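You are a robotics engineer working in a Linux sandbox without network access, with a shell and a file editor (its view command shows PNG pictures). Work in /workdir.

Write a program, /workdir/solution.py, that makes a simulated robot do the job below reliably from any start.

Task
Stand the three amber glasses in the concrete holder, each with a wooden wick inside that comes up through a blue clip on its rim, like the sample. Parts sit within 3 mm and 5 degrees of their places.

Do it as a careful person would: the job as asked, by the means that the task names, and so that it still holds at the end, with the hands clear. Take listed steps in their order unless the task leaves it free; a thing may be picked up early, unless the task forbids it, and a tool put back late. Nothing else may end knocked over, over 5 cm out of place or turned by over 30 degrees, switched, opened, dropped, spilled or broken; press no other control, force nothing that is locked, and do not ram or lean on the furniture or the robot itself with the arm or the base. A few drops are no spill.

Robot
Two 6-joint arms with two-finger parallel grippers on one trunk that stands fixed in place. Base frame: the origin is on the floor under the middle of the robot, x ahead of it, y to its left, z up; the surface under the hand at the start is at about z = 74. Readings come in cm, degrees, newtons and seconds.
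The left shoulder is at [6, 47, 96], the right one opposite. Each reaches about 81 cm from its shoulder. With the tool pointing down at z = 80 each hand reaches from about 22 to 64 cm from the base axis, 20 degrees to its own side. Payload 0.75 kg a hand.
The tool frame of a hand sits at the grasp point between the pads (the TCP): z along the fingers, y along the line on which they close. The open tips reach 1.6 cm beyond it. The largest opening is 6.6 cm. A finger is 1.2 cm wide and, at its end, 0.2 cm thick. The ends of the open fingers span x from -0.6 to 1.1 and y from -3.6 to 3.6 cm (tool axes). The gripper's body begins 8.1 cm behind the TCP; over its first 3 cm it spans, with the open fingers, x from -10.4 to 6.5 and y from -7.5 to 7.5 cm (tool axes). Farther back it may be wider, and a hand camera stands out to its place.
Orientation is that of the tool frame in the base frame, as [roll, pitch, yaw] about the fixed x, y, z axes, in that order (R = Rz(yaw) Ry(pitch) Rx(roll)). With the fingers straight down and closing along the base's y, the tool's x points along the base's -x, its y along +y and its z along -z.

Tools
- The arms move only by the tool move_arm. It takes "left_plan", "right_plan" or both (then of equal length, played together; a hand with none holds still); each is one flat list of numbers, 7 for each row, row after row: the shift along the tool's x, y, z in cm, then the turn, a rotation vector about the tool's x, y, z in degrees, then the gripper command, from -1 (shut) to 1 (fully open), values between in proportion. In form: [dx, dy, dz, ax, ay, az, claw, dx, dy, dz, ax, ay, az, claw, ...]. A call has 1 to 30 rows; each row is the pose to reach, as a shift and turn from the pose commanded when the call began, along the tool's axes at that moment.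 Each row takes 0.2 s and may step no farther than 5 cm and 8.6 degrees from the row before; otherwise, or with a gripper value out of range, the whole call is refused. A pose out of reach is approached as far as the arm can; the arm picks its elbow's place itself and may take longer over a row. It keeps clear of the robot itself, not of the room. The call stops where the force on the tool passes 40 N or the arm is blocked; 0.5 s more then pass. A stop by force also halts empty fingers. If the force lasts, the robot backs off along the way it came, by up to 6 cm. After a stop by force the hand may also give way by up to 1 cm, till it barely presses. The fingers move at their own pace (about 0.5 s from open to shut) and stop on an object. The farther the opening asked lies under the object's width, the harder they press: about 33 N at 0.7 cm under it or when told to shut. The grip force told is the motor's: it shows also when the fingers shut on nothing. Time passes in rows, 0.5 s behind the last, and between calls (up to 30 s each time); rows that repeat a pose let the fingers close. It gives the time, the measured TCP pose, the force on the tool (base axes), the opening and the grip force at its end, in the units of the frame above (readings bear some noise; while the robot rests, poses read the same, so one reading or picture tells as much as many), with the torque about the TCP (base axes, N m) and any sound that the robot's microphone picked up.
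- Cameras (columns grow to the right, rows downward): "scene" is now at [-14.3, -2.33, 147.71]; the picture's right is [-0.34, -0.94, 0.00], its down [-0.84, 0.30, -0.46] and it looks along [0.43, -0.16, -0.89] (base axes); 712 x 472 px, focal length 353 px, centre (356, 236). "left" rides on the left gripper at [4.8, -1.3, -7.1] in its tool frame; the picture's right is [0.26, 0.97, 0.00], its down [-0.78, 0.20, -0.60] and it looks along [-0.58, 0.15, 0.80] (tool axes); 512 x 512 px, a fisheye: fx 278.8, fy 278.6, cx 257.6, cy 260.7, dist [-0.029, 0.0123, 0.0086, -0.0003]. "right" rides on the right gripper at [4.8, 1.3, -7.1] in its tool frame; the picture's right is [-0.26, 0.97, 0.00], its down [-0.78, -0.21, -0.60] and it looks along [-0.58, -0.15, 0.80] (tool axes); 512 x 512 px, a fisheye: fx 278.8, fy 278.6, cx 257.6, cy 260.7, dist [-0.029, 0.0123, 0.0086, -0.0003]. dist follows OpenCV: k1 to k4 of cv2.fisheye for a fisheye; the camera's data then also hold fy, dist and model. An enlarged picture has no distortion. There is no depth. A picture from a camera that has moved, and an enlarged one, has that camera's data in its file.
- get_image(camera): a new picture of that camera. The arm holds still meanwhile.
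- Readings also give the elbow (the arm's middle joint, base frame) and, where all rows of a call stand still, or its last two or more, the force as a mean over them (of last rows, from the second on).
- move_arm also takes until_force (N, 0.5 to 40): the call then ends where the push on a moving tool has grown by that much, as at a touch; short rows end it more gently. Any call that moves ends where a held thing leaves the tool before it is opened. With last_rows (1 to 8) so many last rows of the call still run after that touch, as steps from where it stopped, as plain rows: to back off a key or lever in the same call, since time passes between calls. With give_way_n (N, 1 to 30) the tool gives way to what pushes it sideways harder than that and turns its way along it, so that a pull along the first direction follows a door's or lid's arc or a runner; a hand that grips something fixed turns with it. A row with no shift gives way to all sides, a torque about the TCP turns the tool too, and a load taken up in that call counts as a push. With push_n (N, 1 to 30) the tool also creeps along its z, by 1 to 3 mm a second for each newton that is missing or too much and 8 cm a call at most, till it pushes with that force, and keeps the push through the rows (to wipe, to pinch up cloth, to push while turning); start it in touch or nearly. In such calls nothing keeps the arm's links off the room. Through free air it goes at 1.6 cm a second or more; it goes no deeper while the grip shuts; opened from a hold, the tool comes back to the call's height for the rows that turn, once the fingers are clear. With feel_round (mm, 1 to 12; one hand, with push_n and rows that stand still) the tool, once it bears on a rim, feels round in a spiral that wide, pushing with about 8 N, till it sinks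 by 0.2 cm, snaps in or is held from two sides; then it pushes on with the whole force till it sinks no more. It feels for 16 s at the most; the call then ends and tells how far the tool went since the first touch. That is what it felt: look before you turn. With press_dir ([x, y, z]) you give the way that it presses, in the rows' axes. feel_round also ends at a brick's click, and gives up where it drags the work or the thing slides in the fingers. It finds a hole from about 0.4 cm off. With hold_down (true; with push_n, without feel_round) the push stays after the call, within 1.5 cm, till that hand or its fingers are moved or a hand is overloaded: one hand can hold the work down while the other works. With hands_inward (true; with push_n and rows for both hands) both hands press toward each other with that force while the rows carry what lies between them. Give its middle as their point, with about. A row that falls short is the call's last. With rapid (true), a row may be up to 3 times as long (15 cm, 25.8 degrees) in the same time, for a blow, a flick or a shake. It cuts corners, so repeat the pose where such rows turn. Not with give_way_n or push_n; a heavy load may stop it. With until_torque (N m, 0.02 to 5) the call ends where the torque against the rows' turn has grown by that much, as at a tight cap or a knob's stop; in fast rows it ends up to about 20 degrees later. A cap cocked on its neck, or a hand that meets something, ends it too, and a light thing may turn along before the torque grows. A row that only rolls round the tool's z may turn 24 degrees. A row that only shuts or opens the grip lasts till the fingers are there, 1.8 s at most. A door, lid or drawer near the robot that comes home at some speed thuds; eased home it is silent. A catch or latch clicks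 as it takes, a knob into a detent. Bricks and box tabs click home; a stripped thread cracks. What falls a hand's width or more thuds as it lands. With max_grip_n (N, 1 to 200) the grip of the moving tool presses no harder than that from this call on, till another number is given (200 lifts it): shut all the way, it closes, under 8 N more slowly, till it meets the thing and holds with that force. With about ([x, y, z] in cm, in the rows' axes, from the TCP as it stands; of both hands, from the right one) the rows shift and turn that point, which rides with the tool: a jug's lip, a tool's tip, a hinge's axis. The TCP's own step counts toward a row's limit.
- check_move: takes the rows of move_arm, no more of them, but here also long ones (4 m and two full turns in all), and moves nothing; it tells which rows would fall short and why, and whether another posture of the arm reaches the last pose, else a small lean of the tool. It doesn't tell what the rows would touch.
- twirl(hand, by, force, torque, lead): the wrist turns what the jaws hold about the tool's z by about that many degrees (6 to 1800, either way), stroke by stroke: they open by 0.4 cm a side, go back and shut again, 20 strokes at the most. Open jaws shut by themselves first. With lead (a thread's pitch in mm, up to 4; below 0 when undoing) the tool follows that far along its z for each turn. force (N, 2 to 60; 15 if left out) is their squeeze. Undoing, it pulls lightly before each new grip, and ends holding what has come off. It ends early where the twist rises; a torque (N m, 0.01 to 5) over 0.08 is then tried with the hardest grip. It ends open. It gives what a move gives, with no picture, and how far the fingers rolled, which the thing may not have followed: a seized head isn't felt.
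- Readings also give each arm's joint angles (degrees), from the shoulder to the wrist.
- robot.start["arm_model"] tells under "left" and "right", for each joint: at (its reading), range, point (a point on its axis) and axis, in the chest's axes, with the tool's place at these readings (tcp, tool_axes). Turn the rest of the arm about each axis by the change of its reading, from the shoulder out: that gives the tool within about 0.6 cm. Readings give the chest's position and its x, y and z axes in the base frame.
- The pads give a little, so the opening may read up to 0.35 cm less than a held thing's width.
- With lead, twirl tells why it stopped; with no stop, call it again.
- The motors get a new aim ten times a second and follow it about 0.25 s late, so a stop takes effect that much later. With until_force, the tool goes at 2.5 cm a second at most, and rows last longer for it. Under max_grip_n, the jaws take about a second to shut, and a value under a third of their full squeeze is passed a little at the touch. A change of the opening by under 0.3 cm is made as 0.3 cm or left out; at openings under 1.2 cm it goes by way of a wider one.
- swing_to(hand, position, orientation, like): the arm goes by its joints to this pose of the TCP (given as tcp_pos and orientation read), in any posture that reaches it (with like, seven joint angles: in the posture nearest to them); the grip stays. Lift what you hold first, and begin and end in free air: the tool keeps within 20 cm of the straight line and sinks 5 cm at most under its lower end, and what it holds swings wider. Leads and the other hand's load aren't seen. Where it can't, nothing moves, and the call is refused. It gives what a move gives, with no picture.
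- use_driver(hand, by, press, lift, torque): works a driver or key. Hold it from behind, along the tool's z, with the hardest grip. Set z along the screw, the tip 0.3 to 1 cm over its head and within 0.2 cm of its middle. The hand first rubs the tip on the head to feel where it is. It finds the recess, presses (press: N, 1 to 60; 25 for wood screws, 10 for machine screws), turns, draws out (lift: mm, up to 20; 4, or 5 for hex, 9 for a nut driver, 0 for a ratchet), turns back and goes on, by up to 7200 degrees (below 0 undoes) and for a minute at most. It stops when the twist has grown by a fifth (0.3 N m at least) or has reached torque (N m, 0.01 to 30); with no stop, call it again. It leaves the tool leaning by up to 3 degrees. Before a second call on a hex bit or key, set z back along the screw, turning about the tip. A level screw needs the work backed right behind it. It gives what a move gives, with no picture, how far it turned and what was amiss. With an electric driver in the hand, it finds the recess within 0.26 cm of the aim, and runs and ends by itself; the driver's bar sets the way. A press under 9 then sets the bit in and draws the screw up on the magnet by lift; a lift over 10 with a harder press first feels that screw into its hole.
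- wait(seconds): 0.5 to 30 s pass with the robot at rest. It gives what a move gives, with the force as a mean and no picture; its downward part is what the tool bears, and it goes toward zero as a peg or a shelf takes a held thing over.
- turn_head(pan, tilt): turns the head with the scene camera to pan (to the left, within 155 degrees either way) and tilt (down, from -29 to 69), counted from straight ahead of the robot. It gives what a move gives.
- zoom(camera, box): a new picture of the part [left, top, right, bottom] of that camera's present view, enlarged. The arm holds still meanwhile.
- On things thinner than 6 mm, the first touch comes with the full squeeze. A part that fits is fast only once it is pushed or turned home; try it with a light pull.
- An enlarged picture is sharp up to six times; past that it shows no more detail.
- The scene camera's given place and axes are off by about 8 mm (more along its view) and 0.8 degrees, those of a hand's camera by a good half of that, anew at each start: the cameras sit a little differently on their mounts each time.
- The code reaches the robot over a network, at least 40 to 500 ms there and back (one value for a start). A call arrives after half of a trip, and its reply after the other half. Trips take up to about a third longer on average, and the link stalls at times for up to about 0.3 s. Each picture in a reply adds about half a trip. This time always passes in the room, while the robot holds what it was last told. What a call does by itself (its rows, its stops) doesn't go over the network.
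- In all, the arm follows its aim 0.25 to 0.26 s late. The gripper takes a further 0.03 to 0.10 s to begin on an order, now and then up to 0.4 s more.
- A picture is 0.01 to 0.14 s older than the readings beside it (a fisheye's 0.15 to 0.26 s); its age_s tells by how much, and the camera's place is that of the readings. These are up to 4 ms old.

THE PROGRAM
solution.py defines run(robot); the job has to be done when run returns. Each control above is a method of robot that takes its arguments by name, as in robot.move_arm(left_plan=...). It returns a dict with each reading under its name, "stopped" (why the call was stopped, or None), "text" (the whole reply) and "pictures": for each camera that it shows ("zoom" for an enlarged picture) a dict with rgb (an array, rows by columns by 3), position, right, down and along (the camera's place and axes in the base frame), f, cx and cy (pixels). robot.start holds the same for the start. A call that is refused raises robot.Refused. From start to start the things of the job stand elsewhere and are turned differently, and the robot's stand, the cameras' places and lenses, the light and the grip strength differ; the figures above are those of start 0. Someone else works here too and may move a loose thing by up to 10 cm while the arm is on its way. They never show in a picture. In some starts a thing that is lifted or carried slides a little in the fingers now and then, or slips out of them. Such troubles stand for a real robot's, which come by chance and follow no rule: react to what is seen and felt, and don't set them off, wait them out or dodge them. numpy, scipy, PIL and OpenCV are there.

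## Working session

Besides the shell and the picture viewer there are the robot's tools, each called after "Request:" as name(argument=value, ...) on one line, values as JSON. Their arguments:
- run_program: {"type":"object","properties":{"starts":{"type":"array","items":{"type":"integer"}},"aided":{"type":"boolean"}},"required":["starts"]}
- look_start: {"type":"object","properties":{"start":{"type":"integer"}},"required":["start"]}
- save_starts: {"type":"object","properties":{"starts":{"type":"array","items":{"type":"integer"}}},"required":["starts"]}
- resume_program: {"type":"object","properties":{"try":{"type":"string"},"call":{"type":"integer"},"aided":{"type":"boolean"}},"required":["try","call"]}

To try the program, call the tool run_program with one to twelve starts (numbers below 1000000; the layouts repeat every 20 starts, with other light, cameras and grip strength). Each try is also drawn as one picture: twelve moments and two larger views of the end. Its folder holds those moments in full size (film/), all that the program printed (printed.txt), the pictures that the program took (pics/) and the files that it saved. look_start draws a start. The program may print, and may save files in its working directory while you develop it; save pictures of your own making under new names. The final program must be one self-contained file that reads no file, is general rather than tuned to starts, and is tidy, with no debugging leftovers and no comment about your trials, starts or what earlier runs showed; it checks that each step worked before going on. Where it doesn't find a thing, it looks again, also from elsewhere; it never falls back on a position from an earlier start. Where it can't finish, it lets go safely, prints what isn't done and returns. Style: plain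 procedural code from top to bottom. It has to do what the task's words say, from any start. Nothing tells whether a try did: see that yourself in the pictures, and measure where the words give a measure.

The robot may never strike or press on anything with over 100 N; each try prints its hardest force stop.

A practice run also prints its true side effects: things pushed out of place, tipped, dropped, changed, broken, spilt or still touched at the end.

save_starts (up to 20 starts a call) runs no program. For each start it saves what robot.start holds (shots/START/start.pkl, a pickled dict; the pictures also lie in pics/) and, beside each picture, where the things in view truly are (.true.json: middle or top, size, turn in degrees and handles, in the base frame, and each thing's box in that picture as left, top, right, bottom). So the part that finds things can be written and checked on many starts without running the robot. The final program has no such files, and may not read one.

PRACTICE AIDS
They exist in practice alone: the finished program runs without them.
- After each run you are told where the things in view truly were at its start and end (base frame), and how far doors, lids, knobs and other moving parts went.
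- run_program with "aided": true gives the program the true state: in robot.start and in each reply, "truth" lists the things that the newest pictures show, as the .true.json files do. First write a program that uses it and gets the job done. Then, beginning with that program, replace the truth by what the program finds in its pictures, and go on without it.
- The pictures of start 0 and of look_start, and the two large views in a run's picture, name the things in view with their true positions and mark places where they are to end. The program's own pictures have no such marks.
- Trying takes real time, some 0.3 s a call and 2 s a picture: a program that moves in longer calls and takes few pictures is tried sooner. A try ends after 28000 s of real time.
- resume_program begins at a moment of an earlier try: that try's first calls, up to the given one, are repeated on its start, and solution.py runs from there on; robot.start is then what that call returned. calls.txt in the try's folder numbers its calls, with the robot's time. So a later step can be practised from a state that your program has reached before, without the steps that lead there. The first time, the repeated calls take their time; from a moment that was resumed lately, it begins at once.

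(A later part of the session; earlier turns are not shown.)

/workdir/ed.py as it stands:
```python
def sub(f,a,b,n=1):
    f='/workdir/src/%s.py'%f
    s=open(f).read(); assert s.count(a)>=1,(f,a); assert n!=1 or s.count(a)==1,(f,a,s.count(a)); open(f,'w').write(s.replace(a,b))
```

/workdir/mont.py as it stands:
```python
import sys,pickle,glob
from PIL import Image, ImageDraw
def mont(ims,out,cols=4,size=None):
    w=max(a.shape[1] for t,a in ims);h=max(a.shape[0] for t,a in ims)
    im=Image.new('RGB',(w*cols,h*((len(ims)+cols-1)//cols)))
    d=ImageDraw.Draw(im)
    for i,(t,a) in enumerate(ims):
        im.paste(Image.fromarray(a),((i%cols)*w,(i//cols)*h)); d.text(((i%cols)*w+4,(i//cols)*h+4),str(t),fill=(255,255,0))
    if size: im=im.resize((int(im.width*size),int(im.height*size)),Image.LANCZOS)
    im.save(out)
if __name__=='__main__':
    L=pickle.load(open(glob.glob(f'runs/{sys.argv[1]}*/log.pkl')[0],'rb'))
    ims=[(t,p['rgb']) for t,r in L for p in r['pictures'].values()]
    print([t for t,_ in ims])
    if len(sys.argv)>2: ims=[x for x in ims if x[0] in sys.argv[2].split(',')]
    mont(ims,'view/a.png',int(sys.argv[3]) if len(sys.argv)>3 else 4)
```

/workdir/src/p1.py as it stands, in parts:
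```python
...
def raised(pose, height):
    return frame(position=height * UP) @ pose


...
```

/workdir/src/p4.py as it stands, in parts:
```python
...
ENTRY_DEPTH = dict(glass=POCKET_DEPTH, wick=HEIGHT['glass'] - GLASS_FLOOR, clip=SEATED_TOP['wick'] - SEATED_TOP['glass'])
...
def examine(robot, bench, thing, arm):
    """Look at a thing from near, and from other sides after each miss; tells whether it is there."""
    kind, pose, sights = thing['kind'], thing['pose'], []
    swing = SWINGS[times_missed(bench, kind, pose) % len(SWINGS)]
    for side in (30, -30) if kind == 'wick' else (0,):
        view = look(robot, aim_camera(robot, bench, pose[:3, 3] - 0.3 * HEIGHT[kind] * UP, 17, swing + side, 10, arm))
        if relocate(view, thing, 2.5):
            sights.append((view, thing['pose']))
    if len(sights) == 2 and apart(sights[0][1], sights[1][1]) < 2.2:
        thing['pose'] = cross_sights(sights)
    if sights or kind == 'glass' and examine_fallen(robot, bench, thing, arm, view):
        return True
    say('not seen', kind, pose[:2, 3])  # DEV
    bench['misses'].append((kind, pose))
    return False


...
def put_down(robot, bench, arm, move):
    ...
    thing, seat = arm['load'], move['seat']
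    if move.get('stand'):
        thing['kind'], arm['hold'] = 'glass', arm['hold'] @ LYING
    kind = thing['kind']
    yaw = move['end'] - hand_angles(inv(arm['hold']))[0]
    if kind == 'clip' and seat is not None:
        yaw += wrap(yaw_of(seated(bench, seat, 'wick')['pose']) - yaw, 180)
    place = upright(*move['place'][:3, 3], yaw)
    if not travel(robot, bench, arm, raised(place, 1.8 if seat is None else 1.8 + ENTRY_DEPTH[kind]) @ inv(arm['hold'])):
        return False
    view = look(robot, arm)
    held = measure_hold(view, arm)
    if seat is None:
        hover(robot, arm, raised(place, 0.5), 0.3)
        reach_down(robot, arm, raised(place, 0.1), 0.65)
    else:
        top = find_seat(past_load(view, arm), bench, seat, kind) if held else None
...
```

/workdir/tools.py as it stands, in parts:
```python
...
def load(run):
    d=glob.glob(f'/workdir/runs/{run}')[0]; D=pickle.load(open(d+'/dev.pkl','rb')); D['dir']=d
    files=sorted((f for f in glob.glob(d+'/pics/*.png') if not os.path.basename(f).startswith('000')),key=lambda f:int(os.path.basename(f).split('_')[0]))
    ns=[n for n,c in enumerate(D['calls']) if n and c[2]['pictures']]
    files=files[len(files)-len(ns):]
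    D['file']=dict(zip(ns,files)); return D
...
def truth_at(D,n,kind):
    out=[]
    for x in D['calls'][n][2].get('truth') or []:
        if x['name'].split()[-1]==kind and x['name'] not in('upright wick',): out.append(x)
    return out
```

Request:
run_program(starts=[3,10,8,12], aided=true)

```text
start 3: the program ran to its end; ended at 283 s after 101 calls; force stops 0; side effects: wk glass2 is still touched; picture: runs/021_start3/film.png
truly, at the start (base frame, cm): amber glass middle [52.2, 38.1, 76.9], turned -1.0 degrees; wooden wick middle [45.0, -7.9, 79.4], turned -80.0 degrees; blue centring clip middle [35.2, 6.2, 75.1], turned 21.0 degrees; amber glass middle [42.8, 35.1, 76.9], turned -147.0 degrees; wooden wick middle [45.2, -12.1, 79.4], turned -100.0 degrees; blue centring clip middle [37.4, -23.0, 75.1], turned 69.0 degrees; amber glass middle [34.6, 35.7, 76.9], turned -168.0 degrees; wooden wick middle [45.3, -16.3, 79.4], turned -73.0 degrees; blue centring clip middle [34.8, -2.1, 75.1], turned -104.0 degrees; wick rack middle [45.2, -12.1, 74.9], turned -88.0 degrees; glued sample middle [43.4, 48.5, 79.5], turned -97.0 degrees; grey concrete holder middle [50.5, 13.0, 75.1], turned -90.0 degrees; desk socket switch middle [62.3, -15.5, 77.0], turned to 12.0 degrees (shut -12.0, open 12.0); green felt pad middle [63.0, 25.0, 75.1]; warming table plug middle [62.6, -19.7, 78.0], turned 90.0 degrees; gift box lid middle [65.0, 44.5, 77.1], turned 86.0 degrees
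truly, at the end (base frame, cm): amber glass middle [36.8, 16.3, 76.5], turned 0.0 degrees; wooden wick middle [45.0, -7.9, 79.4], turned -80.0 degrees; blue centring clip middle [35.2, 6.2, 75.1], turned 21.0 degrees; amber glass middle [35.2, -10.0, 76.5], turned -180.0 degrees; wooden wick middle [45.2, -12.1, 79.4], turned -100.0 degrees; blue centring clip middle [37.4, -23.0, 75.1], turned 69.0 degrees; amber glass middle [37.4, 27.6, 78.4], turned 90.0 degrees; wooden wick middle [45.3, -16.3, 79.4], turned -73.0 degrees; blue centring clip middle [34.8, -2.1, 75.1], turned -104.0 degrees; grey concrete holder middle [50.5, 13.0, 75.1], turned -90.0 degrees; glued sample middle [43.4, 48.5, 79.5], turned -97.0 degrees; green felt pad middle [63.0, 25.0, 75.1]; gift box lid middle [65.0, 44.5, 77.1], turned 86.0 degrees; brown gift box middle [65.0, 44.5, 75.7], turned 86.0 degrees; lavender oil bottle middle [71.0, 31.0, 78.8], turned 74.0 degrees; black bottle cap middle [71.0, 31.0, 83.2], turned 74.0 degrees
truly, parts that move: desk socket switch turns from -12 (shut) to 12 (open) degrees: 12 at the start, 12 to 12 on the way, 12 at the end
49 laid left -40 -140 -90.0 [35.19 16.  ] 90
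66 laid left -40 90 0.0 [37.19 28.  ] 180
82 laid left -40 -10 -90.0 [ 35.19 -10.  ] 91
92 fallen [36.8  27.87 79.26] -179.74880603530175 -178.15829003601377
92 fallen [37. 28.] left 0 None
Traceback (most recent call last):
  File "solution.py", line 1501, in run
    try: _run(Spy(robot))
         ~~~~^^^^^^^^^^^^
  File "solution.py", line 1542, in _run
    if any(arm['load'] for arm in bench['arms']) or not advance(robot, bench):
                                                        ~~~~~~~^^^^^^^^^^^^^^
  File "solution.py", line 1402, in advance
    if put_down(robot, bench, arm, move):
       ~~~~~~~~^^^^^^^^^^^^^^^^^^^^^^^^^
  File "solution.py", line 1336, in put_down
    if not travel(robot, bench, arm, raised(place, 1.8 + (seat is not None) * ENTRY_DEPTH[kind]) @ inv(arm['hold'])):
                                                                              ~~~~~~~~~~~^^^^^^
KeyError: 'fallen'

calls 101 cpu 16

start 10: the program ran to its end; ended at 605 s after 237 calls; force stops 0; side effects: none; picture: runs/021_start10/film.png
truly, at the start (base frame, cm): amber glass middle [33.6, 37.3, 76.9], turned -165.0 degrees; wooden wick middle [50.1, -15.1, 79.4], turned -92.0 degrees; blue centring clip middle [36.0, -7.6, 75.1], turned 60.0 degrees; amber glass middle [28.5, 14.1, 76.9], turned 89.0 degrees; wooden wick middle [49.4, -19.2, 79.4], turned -112.0 degrees; blue centring clip middle [35.2, -16.9, 75.1], turned 66.0 degrees; amber glass middle [34.4, 22.6, 76.9], turned 19.0 degrees; wooden wick middle [48.7, -23.4, 79.4], turned -85.0 degrees; blue centring clip middle [39.8, -32.8, 75.1], turned 170.0 degrees; grey concrete holder middle [45.5, 3.0, 75.1], turned -90.0 degrees; glued sample middle [44.7, 31.4, 79.5], turned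 -91.0 degrees; wick rack middle [49.4, -19.2, 74.9], turned -100.0 degrees; green felt pad middle [58.0, 15.0, 75.1]; black bottle cap middle [66.0, 21.0, 83.2], turned 74.0 degrees; desk socket switch middle [57.3, -25.5, 77.0], turned to 12.0 degrees (shut -12.0, open 12.0); warming table plug middle [57.6, -29.7, 78.0], turned 90.0 degrees
truly, at the end (base frame, cm): amber glass middle [45.6, 3.1, 78.1], turned -150.0 degrees; wooden wick middle [50.1, -15.1, 79.4], turned -92.0 degrees; blue centring clip middle [36.0, -7.6, 75.1], turned 60.0 degrees; amber glass middle [45.4, -5.3, 78.1], turned 89.0 degrees; wooden wick middle [49.4, -19.2, 79.4], turned -112.0 degrees; blue centring clip middle [39.6, -21.9, 75.1], turned 74.0 degrees; amber glass middle [45.5, 11.2, 78.1], turned -52.0 degrees; wooden wick middle [48.7, -23.4, 79.4], turned -85.0 degrees; blue centring clip middle [39.8, -32.8, 75.1], turned 170.0 degrees; glued sample middle [44.7, 31.4, 79.5], turned -91.0 degrees; warming table plug middle [57.6, -29.7, 78.0], turned 90.0 degrees; gift box lid middle [60.0, 34.5, 77.1], turned 86.0 degrees; desk socket switch middle [57.3, -25.5, 77.0], turned to 12.0 degrees (shut -12.0, open 12.0); brown gift box middle [60.0, 34.5, 75.7], turned 86.0 degrees; wick rack middle [49.4, -19.2, 74.9], turned -100.0 degrees; black bottle cap middle [66.0, 21.0, 83.2], turned 74.0 degrees
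truly, parts that move: desk socket switch turns from -12 (shut) to 12 (open) degrees: 12 at the start, 12 to 12 on the way, 12 at the end; brown clothes peg jaw turns from 0 (shut) to 12 (open) degrees: -0 at the start, -0 to -0 on the way, -0 at the end
47 laid left -40 -30 -110.0 [ 30.5 -12. ] 71
66 laid right 50 90 -70.0 [ 30.5 -26. ] -70
83 laid left 50 -80 -40.0 [30.5 28. ] -40
92 fallen [30.57 28.14 79.11] -38.95124305541112 -39.66814639734382
92 fallen [31. 28.] left -40 None
137 fallen [ 30.71 -11.94  79.23] 69.74737836071989 70.88201566422106
137 fallen [ 31. -12.] right -40 None
165 fallen [ 30.84 -26.35  79.15] -70.47901045984939 -69.35975053092963
165 fallen [ 31. -26.] right -40 None
calls 237 cpu 29

start 8: the program ran to its end; ended at 407 s after 158 calls; force stops 0; side effects: none; picture: runs/021_start8/film.png
truly, at the start (base frame, cm): amber glass middle [48.4, 21.7, 76.9], turned -141.0 degrees; wooden wick middle [38.9, -15.8, 79.4], turned -78.0 degrees; blue centring clip middle [35.1, 6.6, 75.1], turned -174.0 degrees; amber glass middle [32.8, 13.7, 76.9], turned -97.0 degrees; wooden wick middle [39.2, -20.0, 79.4], turned -98.0 degrees; blue centring clip middle [33.5, -3.8, 75.1], turned 87.0 degrees; amber glass middle [31.5, 21.6, 76.9], turned -153.0 degrees; wooden wick middle [39.5, -24.2, 79.4], turned -71.0 degrees; blue centring clip middle [30.4, -14.1, 75.1], turned 168.0 degrees; wick rack middle [39.2, -20.0, 74.9], turned -86.0 degrees; grey concrete holder middle [45.5, 3.0, 75.1], turned -90.0 degrees; glued sample middle [33.8, 35.0, 79.5], turned -110.0 degrees; desk socket switch middle [57.3, -25.5, 77.0], turned to 12.0 degrees (shut -12.0, open 12.0); warming table plug middle [57.6, -29.7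, 78.0], turned 90.0 degrees; green felt pad middle [58.0, 15.0, 75.1]; black bottle cap middle [66.0, 21.0, 83.2], turned 74.0 degrees
truly, at the end (base frame, cm): amber glass middle [45.4, 11.2, 78.1], turned -132.0 degrees; wooden wick middle [38.9, -15.8, 79.4], turned -78.0 degrees; blue centring clip middle [35.1, 6.6, 75.1], turned -174.0 degrees; amber glass middle [45.5, -5.2, 78.1], turned -110.0 degrees; wooden wick middle [39.2, -20.0, 79.4], turned -98.0 degrees; blue centring clip middle [33.5, -3.8, 75.1], turned 87.0 degrees; amber glass middle [45.5, 3.1, 78.1], turned 177.0 degrees; wooden wick middle [39.5, -24.2, 79.4], turned -71.0 degrees; blue centring clip middle [30.4, -14.1, 75.1], turned 168.0 degrees; glued sample middle [33.8, 35.0, 79.5], turned -110.0 degrees; wick rack middle [39.2, -20.0, 74.9], turned -86.0 degrees; warming table plug middle [57.6, -29.7, 78.0], turned 90.0 degrees; gift box lid middle [60.0, 34.5, 77.1], turned 86.0 degrees; brown gift box middle [60.0, 34.5, 75.7], turned 86.0 degrees; desk socket switch middle [57.3, -25.5, 77.0], turned to 12.0 degrees (shut -12.0, open 12.0); black bottle cap middle [66.0, 21.0, 83.2], turned 74.0 degrees
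truly, parts that move: desk socket switch turns from -12 (shut) to 12 (open) degrees: 12 at the start, 12 to 12 on the way, 12 at the end; brown clothes peg jaw turns from 0 (shut) to 12 (open) degrees: -0 at the start, -0 to -0 on the way, -0 at the end
50 laid right 50 90 -50.0 [ 36.42 -34.  ] -50
cannot lay
cannot lay
90 fallen [ 37.51 -33.39  79.2 ] -50.41146855713575 -50.6196416903639
90 fallen [ 38. -33.] right -40 None
calls 158 cpu 22

start 12: the program ran to its end; ended at 400 s after 153 calls; force stops 0; side effects: wk glass0 is still touched; picture: runs/021_start12/film.png
truly, at the start (base frame, cm): amber glass middle [53.8, 30.2, 76.9], turned -90.0 degrees; wooden wick middle [50.8, -7.7, 79.4], turned -64.0 degrees; blue centring clip middle [46.8, 3.2, 75.1], turned 102.0 degrees; amber glass middle [44.4, 24.3, 76.9], turned -32.0 degrees; wooden wick middle [52.1, -11.7, 79.4], turned -84.0 degrees; blue centring clip middle [41.4, -5.7, 75.1], turned 174.0 degrees; amber glass middle [42.7, 44.1, 76.9], turned 122.0 degrees; wooden wick middle [53.4, -15.7, 79.4], turned -57.0 degrees; blue centring clip middle [48.8, -26.1, 75.1], turned -107.0 degrees; wick rack middle [52.1, -11.7, 74.9], turned -72.0 degrees; grey concrete holder middle [55.5, 13.0, 75.1], turned -90.0 degrees; desk socket switch middle [67.3, -15.5, 77.0], turned to 12.0 degrees (shut -12.0, open 12.0); glued sample middle [54.2, 41.5, 79.5], turned -87.0 degrees; warming table plug middle [67.6, -19.7, 78.0], turned 90.0 degrees
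truly, at the end (base frame, cm): amber glass middle [45.5, 32.3, 78.3], turned 91.0 degrees; wooden wick middle [50.8, -7.7, 79.4], turned -64.0 degrees; blue centring clip middle [46.8, 3.2, 75.1], turned 102.0 degrees; amber glass middle [55.4, 4.9, 78.1], turned 89.0 degrees; wooden wick middle [52.1, -11.7, 79.4], turned -84.0 degrees; blue centring clip middle [41.4, -5.7, 75.1], turned 174.0 degrees; amber glass middle [55.5, 13.1, 78.1], turned 92.0 degrees; wooden wick middle [53.4, -15.7, 79.4], turned -57.0 degrees; blue centring clip middle [48.8, -26.1, 75.1], turned -107.0 degrees; glued sample middle [54.2, 41.5, 79.5], turned -87.0 degrees; grey concrete holder middle [55.5, 13.0, 75.1], turned -90.0 degrees; green felt pad middle [68.0, 25.0, 75.1]; gift box lid middle [70.0, 44.5, 77.1], turned 86.0 degrees; brown gift box middle [70.0, 44.5, 75.7], turned 86.0 degrees; lavender oil bottle middle [76.0, 31.0, 78.8], turned 74.0 degrees; black bottle cap middle [76.0, 31.0, 83.2], turned 74.0 degrees
truly, parts that move: desk socket switch turns from -12 (shut) to 12 (open) degrees: 12 at the start, 12 to 12 on the way, 12 at the end
48 laid left 50 -60 70.0 [40.66 16.  ] 71
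66 laid left -40 -120 0.0 [46.66 32.  ] -180
cannot lay
78 fallen [40.61 16.71 79.34] 70.2318040008863 71.38836574659379
78 fallen [41. 17.] left 50 None
144 fallen [45.76 31.68 79.23] -179.40402226974533 -178.4159342459017
144 fallen [46. 32.] left 0 None
Traceback (most recent call last):
  File "solution.py", line 1501, in run
    try: _run(Spy(robot))
         ~~~~^^^^^^^^^^^^
  File "solution.py", line 1542, in _run
    if any(arm['load'] for arm in bench['arms']) or not advance(robot, bench):
                                                        ~~~~~~~^^^^^^^^^^^^^^
  File "solution.py", line 1402, in advance
    if put_down(robot, bench, arm, move):
       ~~~~~~~~^^^^^^^^^^^^^^^^^^^^^^^^^
  File "solution.py", line 1336, in put_down
    if not travel(robot, bench, arm, raised(place, 1.8 + (seat is not None) * ENTRY_DEPTH[kind]) @ inv(arm['hold'])):
                                                                              ~~~~~~~~~~~^^^^^^
KeyError: 'fallen'

calls 153 cpu 23
```

```bash
cd /workdir; python3 - <<'E'
from ed import sub
sub('p4',"raised(place, 1.8 + (seat is not None) * ENTRY_DEPTH[kind]) @ inv(arm['hold'])):","raised(place, 1.8 if seat is None else 1.8 + ENTRY_DEPTH[kind]) @ inv(arm['hold'])):")
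from tools import *
for run in ('021_start10','021_start8','021_start12'):
    D=load(run)
    print(run,[(n,kw['kind'],round(kw['quality'],2),(kw['pose']-kw['guess'])[:3,3].round(2).tolist()) for t,n,kw in D['notes'] if t=='hold'][:8])
    print([(round(float(kw['far']-kw['near']),2)) for t,n,kw in D['notes'] if t=='mouth'], [s for s in D['said'] if 'TROUBLE' in s or 'not seen' in s])
E
cat src/p1.py src/p2.py src/p3.py src/p4.py src/dev.py src/lay.py > solution.py; python3 -m py_compile solution.py
```

```text
021_start10 [(101, 'fallen', np.float64(0.68), [0.02, 0.05, 0.02]), (104, 'glass', np.float64(0.31), [-0.0, -0.02, 0.18]), (122, 'glass', np.float64(0.84), [-0.0, 0.02, 0.08]), (124, 'glass', np.float64(0.86), [-0.0, 0.01, 0.01]), (149, 'fallen', np.float64(0.68), [0.05, -0.03, 0.06]), (152, 'glass', np.float64(0.39), [-0.05, 0.25, -0.14]), (175, 'fallen', np.float64(0.69), [0.03, 0.02, 0.03]), (179, 'glass', np.float64(0.36), [0.0, 0.13, -0.45])]
[0.32, 0.32, -0.06, -0.22, -0.1, -0.06] []
021_start8 [(71, 'glass', np.float64(0.83), [-0.01, 0.02, 0.06]), (73, 'glass', np.float64(0.83), [0.01, -0.0, -0.02]), (99, 'fallen', np.float64(0.68), [0.04, 0.02, 0.06]), (103, 'glass', np.float64(0.38), [0.05, 0.25, 0.0]), (121, 'glass', np.float64(0.74), [0.01, -0.0, 0.05]), (124, 'glass', np.float64(0.88), [-0.0, -0.0, -0.06]), (146, 'glass', np.float64(0.87), [0.0, 0.04, 0.06]), (148, 'glass', np.float64(0.87), [-0.0, -0.0, -0.01])]
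[0.32, 0.3] []
021_start12 [(87, 'fallen', np.float64(0.75), [-0.01, -0.06, -0.24]), (90, 'glass', np.float64(0.8), [-0.05, 0.14, -0.27]), (108, 'glass', np.float64(0.69), [0.02, 0.03, 0.09]), (110, 'glass', np.float64(0.75), [0.02, -0.01, 0.01]), (128, 'glass', np.float64(0.72), [0.05, 0.01, -0.01]), (131, 'glass', np.float64(0.85), [0.01, -0.0, -0.01]), (153, 'fallen', np.float64(0.75), [-0.2, -0.02, 0.1])]
[-0.07, -0.09, -0.14, -0.14] []
```

View /workdir/runs/021_start10/film.png

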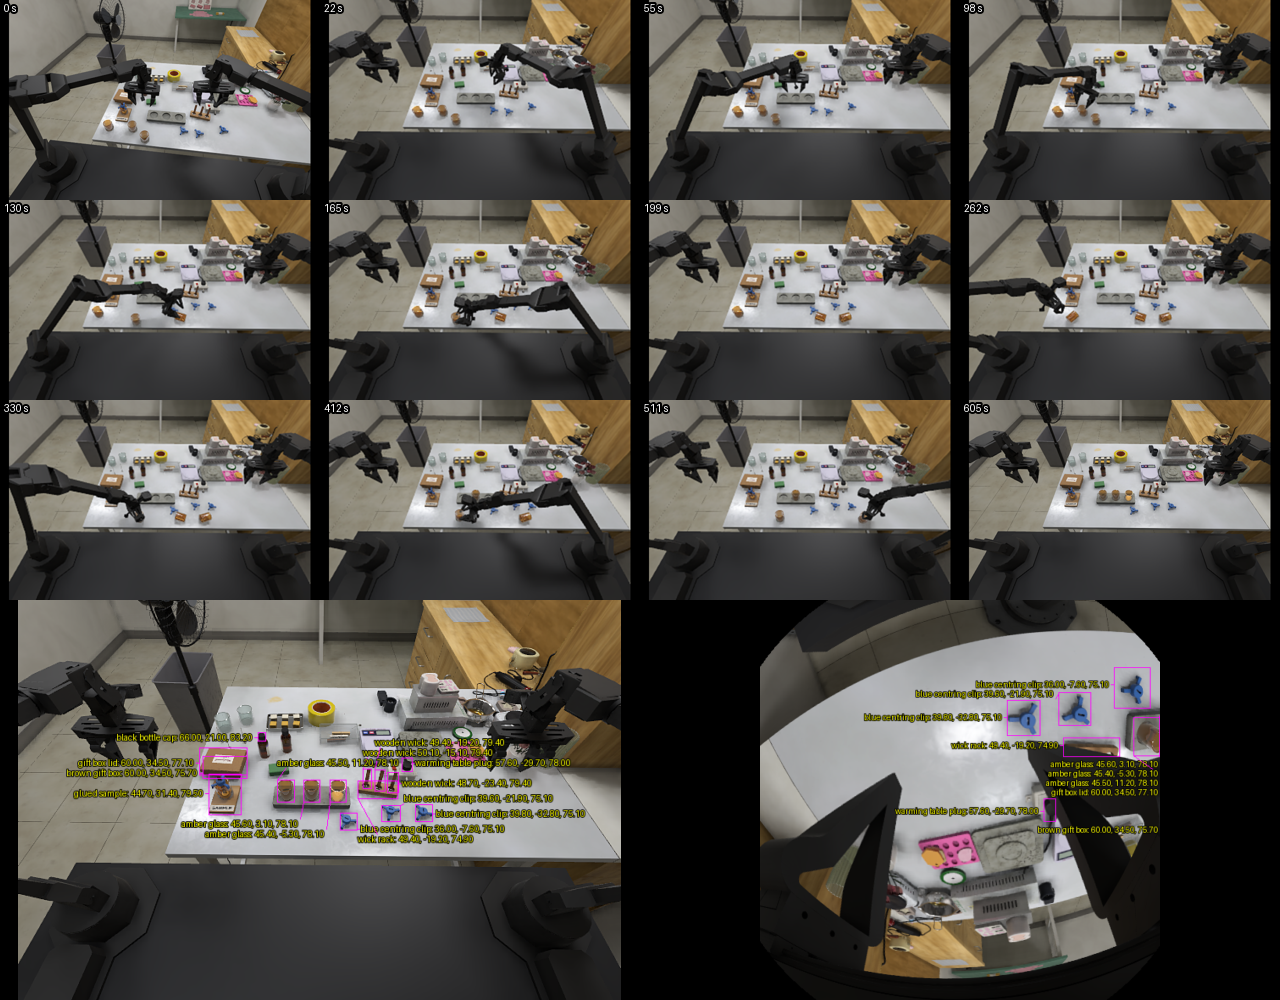

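```bash
cd /workdir; python3 - <<'E'
from tools import *
D=load('021_start10')
last=None
for n,(name,kw,r) in enumerate(D['calls']):
    for x in truth_at(D,n,'clip'):
        if -25<x['centre'][1]<-14 and x['centre']!=last:
            print(n,name,x['centre']); last=x['centre']; m=n
for n in range(m-12,m+1):
    name,kw,r=D['calls'][n]
    print(n,name,r.get('left_tcp_pos'),r.get('right_tcp_pos'),r.get('stopped'),[x['centre'] for x in truth_at(D,n,'clip') if -25<x['centre'][1]<-14])
E
```

```text
0 start [35.2, -16.9, 75.1]
47 move_arm [39.6, -21.9, 75.1]
35 get_image None None None [[35.2, -16.9, 75.1]]
36 move_arm [35.21, 21.9, 82.91] [34.08, -41.96, 103.49] None [[35.2, -16.9, 75.1]]
37 move_arm [35.35, 22.1, 78.76] [34.08, -41.96, 103.49] None [[35.2, -16.9, 75.1]]
38 move_arm [35.24, 21.99, 77.92] [34.08, -41.96, 103.5] None [[35.2, -16.9, 75.1]]
39 move_arm [35.25, 21.97, 77.91] [34.08, -41.96, 103.5] None [[35.2, -16.9, 75.1]]
40 move_arm [35.2, 21.98, 79.68] [34.08, -41.97, 103.51] None [[35.2, -16.9, 75.1]]
41 move_arm [40.3, 1.02, 84.11] [34.08, -41.97, 103.52] None [[35.2, -16.9, 75.1]]
42 move_arm [31.2, -11.32, 79.9] [34.08, -41.97, 103.52] None [[35.2, -16.9, 75.1]]
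43 move_arm [31.35, -11.35, 79.38] [34.08, -41.97, 103.52] None [[35.2, -16.9, 75.1]]
44 move_arm [31.43, -11.3, 78.62] [34.08, -41.97, 103.53] None [[35.2, -16.9, 75.1]]
45 move_arm [31.45, -11.3, 78.28] [34.08, -41.97, 103.53] None [[35.2, -16.9, 75.1]]
46 move_arm [31.45, -11.33, 78.29] [34.08, -41.97, 103.53] None [[35.2, -16.9, 75.1]]
47 move_arm [31.19, -11.01, 82.81] [34.08, -41.97, 103.53] None [[39.6, -21.9, 75.1]]
```

Request:
run_program(starts=[3,12,118], aided=true)

```text
start 3: the program ran to its end; ended at 667 s after 249 calls; force stops 0; side effects: wk glass1 is still touched; picture: runs/022_start3/film.png
truly, at the start (base frame, cm): amber glass middle [52.2, 38.1, 76.9], turned -1.0 degrees; wooden wick middle [45.0, -7.9, 79.4], turned -80.0 degrees; blue centring clip middle [35.2, 6.2, 75.1], turned 21.0 degrees; amber glass middle [42.8, 35.1, 76.9], turned -147.0 degrees; wooden wick middle [45.2, -12.1, 79.4], turned -100.0 degrees; blue centring clip middle [37.4, -23.0, 75.1], turned 69.0 degrees; amber glass middle [34.6, 35.7, 76.9], turned -168.0 degrees; wooden wick middle [45.3, -16.3, 79.4], turned -73.0 degrees; blue centring clip middle [34.8, -2.1, 75.1], turned -104.0 degrees; wick rack middle [45.2, -12.1, 74.9], turned -88.0 degrees; glued sample middle [43.4, 48.5, 79.5], turned -97.0 degrees; grey concrete holder middle [50.5, 13.0, 75.1], turned -90.0 degrees; desk socket switch middle [62.3, -15.5, 77.0], turned to 12.0 degrees (shut -12.0, open 12.0); green felt pad middle [63.0, 25.0, 75.1]; warming table plug middle [62.6, -19.7, 78.0], turned 90.0 degrees; gift box lid middle [65.0, 44.5, 77.1], turned 86.0 degrees
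truly, at the end (base frame, cm): amber glass middle [56.6, 32.1, 76.5], turned 37.0 degrees; wooden wick middle [45.0, -7.9, 79.4], turned -80.0 degrees; blue centring clip middle [35.2, 6.2, 75.1], turned 21.0 degrees; amber glass middle [34.0, 41.9, 100.1], turned -23.0 degrees; wooden wick middle [45.2, -12.1, 79.4], turned -100.0 degrees; blue centring clip middle [37.4, -23.0, 75.1], turned 69.0 degrees; amber glass middle [34.6, 35.7, 76.9], turned -168.0 degrees; wooden wick middle [45.3, -16.3, 79.4], turned -73.0 degrees; blue centring clip middle [34.8, -2.1, 75.1], turned -104.0 degrees; glued sample middle [43.4, 48.5, 79.5], turned -97.0 degrees; gift box lid middle [65.0, 44.5, 77.1], turned 86.0 degrees; brown gift box middle [65.0, 44.5, 75.7], turned 86.0 degrees; black bottle cap middle [71.0, 31.0, 83.2], turned 74.0 degrees; wick rack middle [45.2, -12.1, 74.9], turned -88.0 degrees; grey concrete holder middle [50.5, 13.0, 75.1], turned -90.0 degrees; green felt pad middle [63.0, 25.0, 75.1]
truly, parts that move: desk socket switch turns from -12 (shut) to 12 (open) degrees: 12 at the start, 12 to 12 on the way, 12 at the end
The left arm was stopped: stopped in row 9 (left hand): the held thing left the tool; the commanded pose is now the measured one
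57 laid left -40 -140 -90.0 [35.22 16.  ] 90
61 not seen glass [34.52 36.4 ]
64 not seen glass [42.62 35.6 ]
71 not seen glass [57.42 32.4 ]
71 TROUBLE
77 not seen glass [57.42 32.4 ]
77 TROUBLE
82 not seen glass [57.42 32.4 ]
82 TROUBLE
87 not seen glass [34.52 36.4 ]
87 TROUBLE
92 not seen glass [34.52 36.4 ]
92 TROUBLE
96 not seen glass [54.52 30.7 ]
96 TROUBLE
101 not seen glass [54.52 30.7 ]
101 TROUBLE
106 not seen glass [54.52 30.7 ]
106 TROUBLE
109 nothing to take
128 not seen glass [30.6 28.9]
128 TROUBLE
131 nothing to take
150 not seen glass [30.5 29.1]
150 TROUBLE
153 nothing to take
172 not seen glass [29.9 29.4]
172 TROUBLE
175 nothing to take
192 TROUBLE
195 nothing to take
214 not seen glass [48.2 36.8]
214 TROUBLE
219 not seen glass [49.62 56.7 ]
219 TROUBLE
222 nothing to take
239 TROUBLE
244 not seen glass [49.22 57.  ]
244 TROUBLE
calls 249 cpu 100

start 12: the program ran to its end; ended at 522 s after 201 calls; force stops 0; side effects: none; picture: runs/022_start12/film.png
truly, at the start (base frame, cm): amber glass middle [53.8, 30.2, 76.9], turned -90.0 degrees; wooden wick middle [50.8, -7.7, 79.4], turned -64.0 degrees; blue centring clip middle [46.8, 3.2, 75.1], turned 102.0 degrees; amber glass middle [44.4, 24.3, 76.9], turned -32.0 degrees; wooden wick middle [52.1, -11.7, 79.4], turned -84.0 degrees; blue centring clip middle [41.4, -5.7, 75.1], turned 174.0 degrees; amber glass middle [42.7, 44.1, 76.9], turned 122.0 degrees; wooden wick middle [53.4, -15.7, 79.4], turned -57.0 degrees; blue centring clip middle [48.8, -26.1, 75.1], turned -107.0 degrees; wick rack middle [52.1, -11.7, 74.9], turned -72.0 degrees; grey concrete holder middle [55.5, 13.0, 75.1], turned -90.0 degrees; desk socket switch middle [67.3, -15.5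, 77.0], turned to 12.0 degrees (shut -12.0, open 12.0); glued sample middle [54.2, 41.5, 79.5], turned -87.0 degrees; warming table plug middle [67.6, -19.7, 78.0], turned 90.0 degrees
truly, at the end (base frame, cm): amber glass middle [55.4, 21.2, 78.1], turned -90.0 degrees; wooden wick middle [50.8, -7.7, 79.4], turned -64.0 degrees; blue centring clip middle [46.8, 3.2, 75.1], turned 102.0 degrees; amber glass middle [55.5, 4.9, 78.1], turned -85.0 degrees; wooden wick middle [52.1, -11.7, 79.4], turned -84.0 degrees; blue centring clip middle [41.4, -5.7, 75.1], turned 174.0 degrees; amber glass middle [55.5, 13.1, 78.1], turned 165.0 degrees; wooden wick middle [53.4, -15.7, 79.4], turned -57.0 degrees; blue centring clip middle [48.8, -26.1, 75.1], turned -107.0 degrees; glued sample middle [54.2, 41.5, 79.5], turned -87.0 degrees; gift box lid middle [70.0, 44.5, 77.1], turned 86.0 degrees
truly, parts that move: desk socket switch turns from -12 (shut) to 12 (open) degrees: 12 at the start, 12 to 12 on the way, 12 at the end; brown clothes peg jaw turns from 0 (shut) to 12 (open) degrees: -0 at the start, -0 to -0 on the way, -0 at the end
48 laid left 50 -60 70.0 [40.86 18.  ] 71
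cannot lay
69 laid left 50 -70 90.0 [40.86 34.  ] 90
79 fallen [41.5  18.59 79.36] 69.90008344765013 70.71917443866141
79 fallen [41. 19.] left 50 None
105 TROUBLE
134 fallen [41.06 34.54 79.21] 89.9421358893449 91.02696323126054
134 fallen [41. 35.] left -40 None
calls 201 cpu 27

start 118: the program ran to its end; ended at 771 s after 439 calls; force stops 0; side effects: none; picture: runs/022_start118/film.png
truly, at the start (base frame, cm): amber glass middle [55.9, 22.4, 76.9], turned 64.0 degrees; wooden wick middle [46.2, -15.3, 79.4], turned -68.0 degrees; blue centring clip middle [40.3, 11.8, 75.1], turned 18.0 degrees; amber glass middle [36.6, 28.0, 76.9], turned 4.0 degrees; wooden wick middle [47.2, -19.4, 79.4], turned -88.0 degrees; blue centring clip middle [38.0, -14.4, 75.1], turned 144.0 degrees; amber glass middle [39.5, -1.1, 76.9], turned 125.0 degrees; wooden wick middle [48.2, -23.5, 79.4], turned -61.0 degrees; blue centring clip middle [47.8, -37.4, 75.1], turned 2.0 degrees; wick rack middle [47.2, -19.4, 74.9], turned -76.0 degrees; desk socket switch middle [62.3, -25.5, 77.0], turned to 12.0 degrees (shut -12.0, open 12.0); warming table plug middle [62.6, -29.7, 78.0], turned 90.0 degrees; grey concrete holder middle [50.5, 3.0, 75.1], turned -90.0 degrees
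truly, at the end (base frame, cm): amber glass middle [33.9, 24.0, 76.5], turned 59.0 degrees; wooden wick middle [46.2, -15.3, 79.4], turned -68.0 degrees; blue centring clip middle [40.3, 11.8, 75.1], turned 18.0 degrees; wooden wick middle [47.2, -19.4, 79.4], turned -88.0 degrees; blue centring clip middle [38.0, -14.4, 75.1], turned 144.0 degrees; amber glass middle [50.4, -5.2, 78.1], turned 113.0 degrees; wooden wick middle [48.2, -23.5, 79.4], turned -61.0 degrees; blue centring clip middle [47.8, -37.4, 75.1], turned 2.0 degrees; glued sample middle [45.0, 37.8, 79.5], turned -84.0 degrees; grey concrete holder middle [50.5, 3.0, 75.1], turned -90.0 degrees; green felt pad middle [63.0, 15.0, 75.1]; gift box lid middle [65.0, 34.5, 77.1], turned 86.0 degrees; brown gift box middle [65.0, 34.5, 75.7], turned 86.0 degrees; black bottle cap middle [71.0, 21.0, 83.2], turned 74.0 degrees; lavender oil bottle middle [71.0, 21.0, 78.8], turned 74.0 degrees; black bottle cap middle [74.0, 13.0, 83.2], turned 105.0 degrees
truly, parts that move: desk socket switch turns from -12 (shut) to 12 (open) degrees: 12 at the start, 12 to 12 on the way, 12 at the end; brown clothes peg jaw turns from 0 (shut) to 12 (open) degrees: -0 at the start, -0 to -0 on the way, -0 at the end
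s farther than a row can; nothing moved
A move of the left arm was refused: row 1 steps farther than a row can; nothing moved
284 TROUBLE
A move of the left arm was refused: row 1 steps farther than a row can; nothing moved
A move of the left arm was refused: row 1 steps farther than a row can; nothing moved
288 nothing to take
A move of the left arm was refused: row 1 steps farther than a row can; nothing moved
A move of the left arm was refused: row 1 steps farther than a row can; nothing moved
A move of the left arm was refused: row 1 steps farther than a row can; nothing moved
A move of the left arm was refused: row 1 steps farther than a row can; nothing moved
A move of the left arm was refused: row 1 steps farther than a row can; nothing moved
A move of the left arm was refused: row 1 steps farther than a row can; nothing moved
A move of the left arm was refused: row 1 steps farther than a row can; nothing moved
A move of the left arm was refused: row 1 steps farther than a row can; nothing moved
301 TROUBLE
A move of the left arm was refused: row 1 steps farther than a row can; nothing moved
A move of the left arm was refused: row 1 steps farther than a row can; nothing moved
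305 nothing to take
A move of the left arm was refused: row 1 steps farther than a row can; nothing moved
A move of the left arm was refused: row 1 steps farther than a row can; nothing moved
A move of the left arm was refused: row 1 steps farther than a row can; nothing moved
A move of the left arm was refused: row 1 steps farther than a row can; nothing moved
A move of the left arm was refused: row 1 steps farther than a row can; nothing moved
A move of the left arm was refused: row 1 steps farther than a row can; nothing moved
A move of the left arm was refused: row 1 steps farther than a row can; nothing moved
A move of the left arm was refused: row 1 steps farther than a row can; nothing moved
318 TROUBLE
A move of the left arm was refused: row 1 steps farther than a row can; nothing moved
A move of the left arm was refused: row 1 steps farther than a row can; nothing moved
A move of the left arm was refused: row 1 steps farther than a row can; nothing moved
324 not seen glass [30.65 23.1 ]
324 TROUBLE
A move of the left arm was refused: row 1 steps farther than a row can; nothing moved
A move of the left arm was refused: row 1 steps farther than a row can; nothing moved
A move of the left arm was refused: row 1 steps farther than a row can; nothing moved
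calls 331 cpu 84
```

```bash
cd /workdir; cat > t_log.py <<'E'
from tools import *
import sys
D=load(sys.argv[1]); a,b=int(sys.argv[2]),int(sys.argv[3]); kind=sys.argv[4] if len(sys.argv)>4 else 'glass'
last=None
for n in range(a,min(b+1,len(D['calls']))):
    name,kw,r=D['calls'][n]
    T=[(x['centre'],x['tilt']) for x in truth_at(D,n,kind)]; new=[t for t in T if t not in (last or [])]; last=(last or [])+new
    if name=='move_arm':
        h='left' if 'left_plan' in kw else 'right'
        print(n,h[0],len(kw[h+'_plan'])//7,r[h+'_tcp_pos'],r[h+'_orientation'],r[h+'_finger_gap'],(r['stopped'] or '')[:70], r.get('sound') or '',new or '')
    else: print(n,name,kw.get('camera') or kw.get('hand') or '',new or '')
    for s in D['said']:
        if s.split()[0]==str(n) and 'check' not in s: print('     >',s)
E
python3 t_log.py 022_start3 28 62; head -30 runs/022_start118/printed.txt | cut -c1-150
```

```text
28 l 17 [50.5, 18.01, 90.22] [179.8, 0.1, 92.4] 6.61   [([52.2, 38.1, 76.9], 0), ([42.8, 35.1, 76.9], 0), ([34.6, 35.7, 76.9], 0)]
29 get_image left 
     > 29 calibrated 10 10 22
30 l 30 [34.46, 41.3, 102.99] [-178.0, 1.4, 179.0] 6.61   
31 l 2 [34.44, 41.31, 102.98] [-178.0, 1.4, 179.0] 6.61   
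32 zoom scene 
33 zoom scene 
34 l 17 [49.89, 39.51, 90.37] [-178.1, 1.8, 169.9] 6.61   
35 l 12 [47.1, 40.17, 89.51] [-178.7, 11.5, 169.8] 6.61   
36 get_image left 
37 l 30 [45.18, 40.61, 87.33] [179.1, -26.3, 69.4] 6.61   
38 l 18 [50.9, 37.45, 82.08] [178.5, -38.1, 40.6] 6.61   
39 l 12 [50.88, 37.35, 77.83] [178.9, -37.7, 40.1] 6.61   
40 l 7 [50.9, 37.57, 77.01] [178.8, -37.9, 40.6] 6.61   
41 l 5 [50.94, 37.57, 77.03] [178.7, -37.8, 40.9] 4.93   
42 l 10 [50.77, 37.66, 78.83] [179.4, -37.7, 40.0] 4.93   [([52.0, 38.2, 78.7], 1)]
43 l 30 [50.91, 37.46, 88.72] [179.1, -37.6, 39.9] 0.62 stopped in row 9 (left hand): the held thing left the tool; the comman  [([56.6, 32.1, 76.5], 90)]
44 swing_to left 
45 l 30 [41.32, 32.76, 80.58] [178.5, -7.9, 57.0] 0.0   [([42.6, 34.7, 77.1], 6)]
46 l 30 [36.88, 18.69, 79.18] [175.7, 43.0, 86.0] 0.0   [([36.5, 18.9, 77.4], 17)]
47 l 15 [36.87, 17.23, 79.29] [176.7, 49.4, 90.3] 0.0   [([36.5, 17.1, 77.6], 23)]
48 l 8 [36.92, 16.91, 79.25] [176.1, 50.8, 89.9] 0.0   [([36.5, 16.7, 77.6], 25)]
49 l 7 [35.48, 16.86, 79.31] [178.7, 48.5, 90.4] 0.0   [([35.5, 16.6, 77.6], 27)]
50 l 7 [36.07, 16.68, 79.22] [178.5, 49.7, 90.6] 0.0   [([35.8, 16.5, 77.6], 26)]
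51 l 8 [36.28, 16.56, 79.16] [177.3, 50.9, 90.0] 0.0   [([36.0, 16.3, 77.6], 28)]
52 l 7 [35.81, 17.15, 79.32] [178.5, 48.7, 90.6] 0.0   [([35.9, 16.3, 77.6], 28)]
53 l 6 [35.94, 16.91, 78.67] [177.8, 49.1, 89.5] 0.0   [([36.0, 16.0, 77.7], 40)]
54 l 7 [36.1, 16.77, 78.57] [177.6, 49.9, 90.0] 0.0   [([36.2, 15.8, 77.6], 42)]
55 l 9 [36.21, 16.72, 78.54] [177.5, 50.2, 89.9] 0.0   [([36.3, 15.8, 77.6], 42)]
56 l 2 [36.55, 16.5, 78.5] [176.6, 50.4, 89.3] 0.0   [([36.6, 15.5, 77.6], 43)]
57 l 15 [35.84, 17.12, 82.68] [178.4, 48.8, 90.8] 0.0   [([35.8, 16.1, 81.6], 42)]
58 l 30 [32.28, 37.67, 90.49] [-178.6, 2.1, 159.5] 0.08   [([32.0, 38.4, 89.3], 8)]
59 l 4 [32.23, 37.77, 90.5] [-178.6, 1.8, 160.0] 0.08   [([31.9, 38.5, 89.3], 9)]
60 l 12 [29.66, 38.75, 89.67] [-178.8, 12.0, 159.7] 0.11   [([29.5, 39.3, 88.3], 5)]
61 get_image left 
     > 61 not seen glass [34.52 36.4 ]
62 l 14 [40.17, 36.78, 90.16] [-178.5, 1.3, 162.7] 0.14   [([39.8, 37.4, 88.9], 9)]
cannot lay
The left arm was stopped: stopped in row 12 (left hand): the held thing left the tool; the commanded pose is now the measured one
52 laid left -40 -50 0.0 [43.05 22.  ] -179
67 laid left 50 -40 -70.0 [35.05 18.  ] -70
100 fallen [35.18 17.15 79.22] -69.92951495119205 -70.48597841798632
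100 fallen [35. 17.] left -40 None
The left arm was stopped: stopped in row 10 (left hand): the held thing left the tool; the commanded pose is now the measured one
109 TROUBLE
109 lost fallen [35.37 17.13 82.23]
123 fallen [35.31 16.89 79.16] -68.93019440245443 -69.71946653507769
123 fallen [35. 17.] left -40 None
A move of the left arm was refused: row 1 steps farther than a row can; nothing moved
A move of the left arm was refused: row 1 steps farther than a row can; nothing moved
A move of the left arm was refused: row 1 steps farther than a row can; nothing moved
138 TROUBLE
A move of the left arm was refused: row 1 steps farther than a row can; nothing moved
A move of the left arm was refused: row 1 steps farther than a row can; nothing moved
A move of the left arm was refused: row 1 steps farther than a row can; nothing moved
A move of the left arm was refused: row 1 steps farther than a row can; nothing moved
143 not seen glass [34.65 24.  ]
143 TROUBLE
A move of the left arm was refused: row 1 steps farther than a row can; nothing moved
A move of the left arm was refused: row 1 steps farther than a row can; nothing moved
A move of the left arm was refused: row 1 steps farther than a row can; nothing moved
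A move of the left arm was refused: row 1 steps farther than a row can; nothing moved
148 not seen glass [34.65 24.  ]
148 TROUBLE
A move of the left arm was refused: row 1 steps farther than a row can; nothing moved
A move of the left arm was refused: row 1 steps farther than a row can; nothing moved
A move of the left arm was refused: row 1 steps farther than a row can; nothing moved
```

```bash
cd /workdir; python3 t_log.py 022_start118 100 138; python3 - <<'E'
from tools import *
D=load('022_start118')
for n in range(130,138):
    print(n,D['calls'][n][2].get('left_joint angles'))
E
sed -n '130,142p' runs/022_start118/calls.txt | cut -c1-220
```

```text
100 get_image left [([35.6, 17.3, 76.5], 90), ([-126.0, 217.8, 2.5], 90), ([50.4, 3.1, 78.1], 0)]
     > 100 fallen [35.18 17.15 79.22] -69.92951495119205 -70.48597841798632
     > 100 fallen [35. 17.] left -40 None
101 l 2 [36.05, 22.39, 88.97] [178.7, 15.6, 97.4] 6.58   
102 l 26 [35.64, 16.02, 81.74] [-178.5, -38.5, 107.9] 6.58   
103 get_image left 
104 l 12 [35.76, 16.17, 78.65] [-178.4, -39.1, 108.0] 6.58   
105 l 7 [35.94, 15.87, 77.69] [-178.9, -38.3, 108.1] 6.58   
106 l 6 [35.83, 15.98, 77.09] [-179.0, -38.7, 108.2] 6.58   
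107 l 5 [35.8, 16.07, 76.99] [-178.9, -38.8, 108.2] 4.83   
108 l 10 [35.99, 16.17, 79.91] [-179.4, -38.9, 108.6] 2.05 stopped in row 10 (left hand): the held thing left the tool; the comma  [([35.9, 17.2, 76.5], 90)]
109 swing_to left [([36.0, 17.2, 76.5], 90)]
     > 109 TROUBLE
     > 109 lost fallen [35.37 17.13 82.23]
110 l 2 [36.01, 16.02, 80.03] [-179.4, -38.4, 108.6] 2.0   [([35.7, 17.1, 76.5], 90)]
111 l 30 [34.32, 42.06, 102.97] [-179.7, 1.3, 178.6] 2.0   [([35.8, 17.1, 76.5], 90)]
112 l 4 [34.33, 42.06, 102.99] [-179.7, 1.3, 178.7] 2.0   
113 zoom scene 
114 zoom scene 
     > 114 survey 1 3 3 sample 1
115 l 2 [34.39, 42.11, 103.09] [-179.6, 1.5, 178.8] 6.6   
116 l 26 [48.64, 6.27, 89.4] [179.8, 11.3, 133.6] 6.6   
117 get_image left 
118 l 18 [32.98, 21.47, 88.89] [179.7, 11.4, 133.2] 6.6   
119 get_image left 
120 l 13 [33.91, 21.77, 88.96] [179.0, 16.3, 122.2] 6.6   
121 get_image left 
122 l 16 [36.15, 22.11, 88.89] [178.7, 15.5, 98.3] 6.6   
123 get_image left 
     > 123 fallen [35.31 16.89 79.16] -68.93019440245443 -69.71946653507769
     > 123 fallen [35. 17.] left -40 None
124 l 2 [36.18, 22.1, 88.89] [178.6, 15.5, 98.2] 6.6   
125 l 26 [35.87, 15.93, 81.94] [-178.7, -38.6, 107.8] 6.6   
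126 get_image left 
127 l 12 [36.01, 15.91, 78.87] [-178.7, -39.0, 108.1] 6.6   
128 l 7 [35.93, 15.93, 77.84] [-178.6, -39.1, 108.2] 6.6   
129 l 7 [36.04, 15.77, 77.08] [-178.7, -38.7, 108.2] 6.6   
130 l 5 [36.13, 15.75, 77.0] [-179.0, -38.6, 108.3] 4.9   [([35.9, 17.1, 76.5], 90)]
131 l 10 [36.05, 15.9, 78.82] [-178.9, -38.9, 108.0] 4.9   [([35.8, 17.3, 78.2], 90)]
132 get_image left [([35.8, 17.3, 78.3], 90)]
133 l 30 [40.48, 19.28, 83.92] [179.9, 36.4, 142.5] 4.9   [([41.1, 19.3, 82.2], 15)]
134 l 13 [40.64, 19.35, 84.2] [-179.9, 37.2, 143.6] 4.9   [([41.5, 19.5, 82.6], 14)]
135 get_image left 
136 l 2 [40.62, 19.37, 84.23] [179.8, 37.4, 143.1] 6.0   [([33.9, 24.0, 76.5], 90)]
137 l 2 [40.66, 19.37, 84.28] [179.8, 37.6, 143.1] 6.6   
138 get_image left 
     > 138 TROUBLE
130 [51.4, 58.0, 0.0, 60.2, -11.7, 98.7, -18.0]
131 [51.4, 55.8, 0.0, 61.0, -11.9, 100.3, -18.5]
132 None
133 [39.4, 15.2, 0.0, 126.1, -28.3, 2.7, 29.7]
134 [39.3, 14.8, 0.0, 126.3, -45.4, 2.4, 47.7]
135 None
136 [39.3, 14.8, 0.0, 126.5, -48.6, 2.2, 50.4]
137 [39.3, 14.7, 0.0, 126.5, -51.5, 2.1, 53.3]
130 350.1 s move_arm
131 352.9 s move_arm
132 353.0 s get_image
133 359.7 s move_arm
134 361.1 s move_arm
135 361.3 s get_image
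136 363.2 s move_arm
137 364.6 s move_arm
138 364.8 s get_image
139 365.3 s zoom
140 365.5 s zoom
141 369.8 s get_image
142 370.5 s get_image
```

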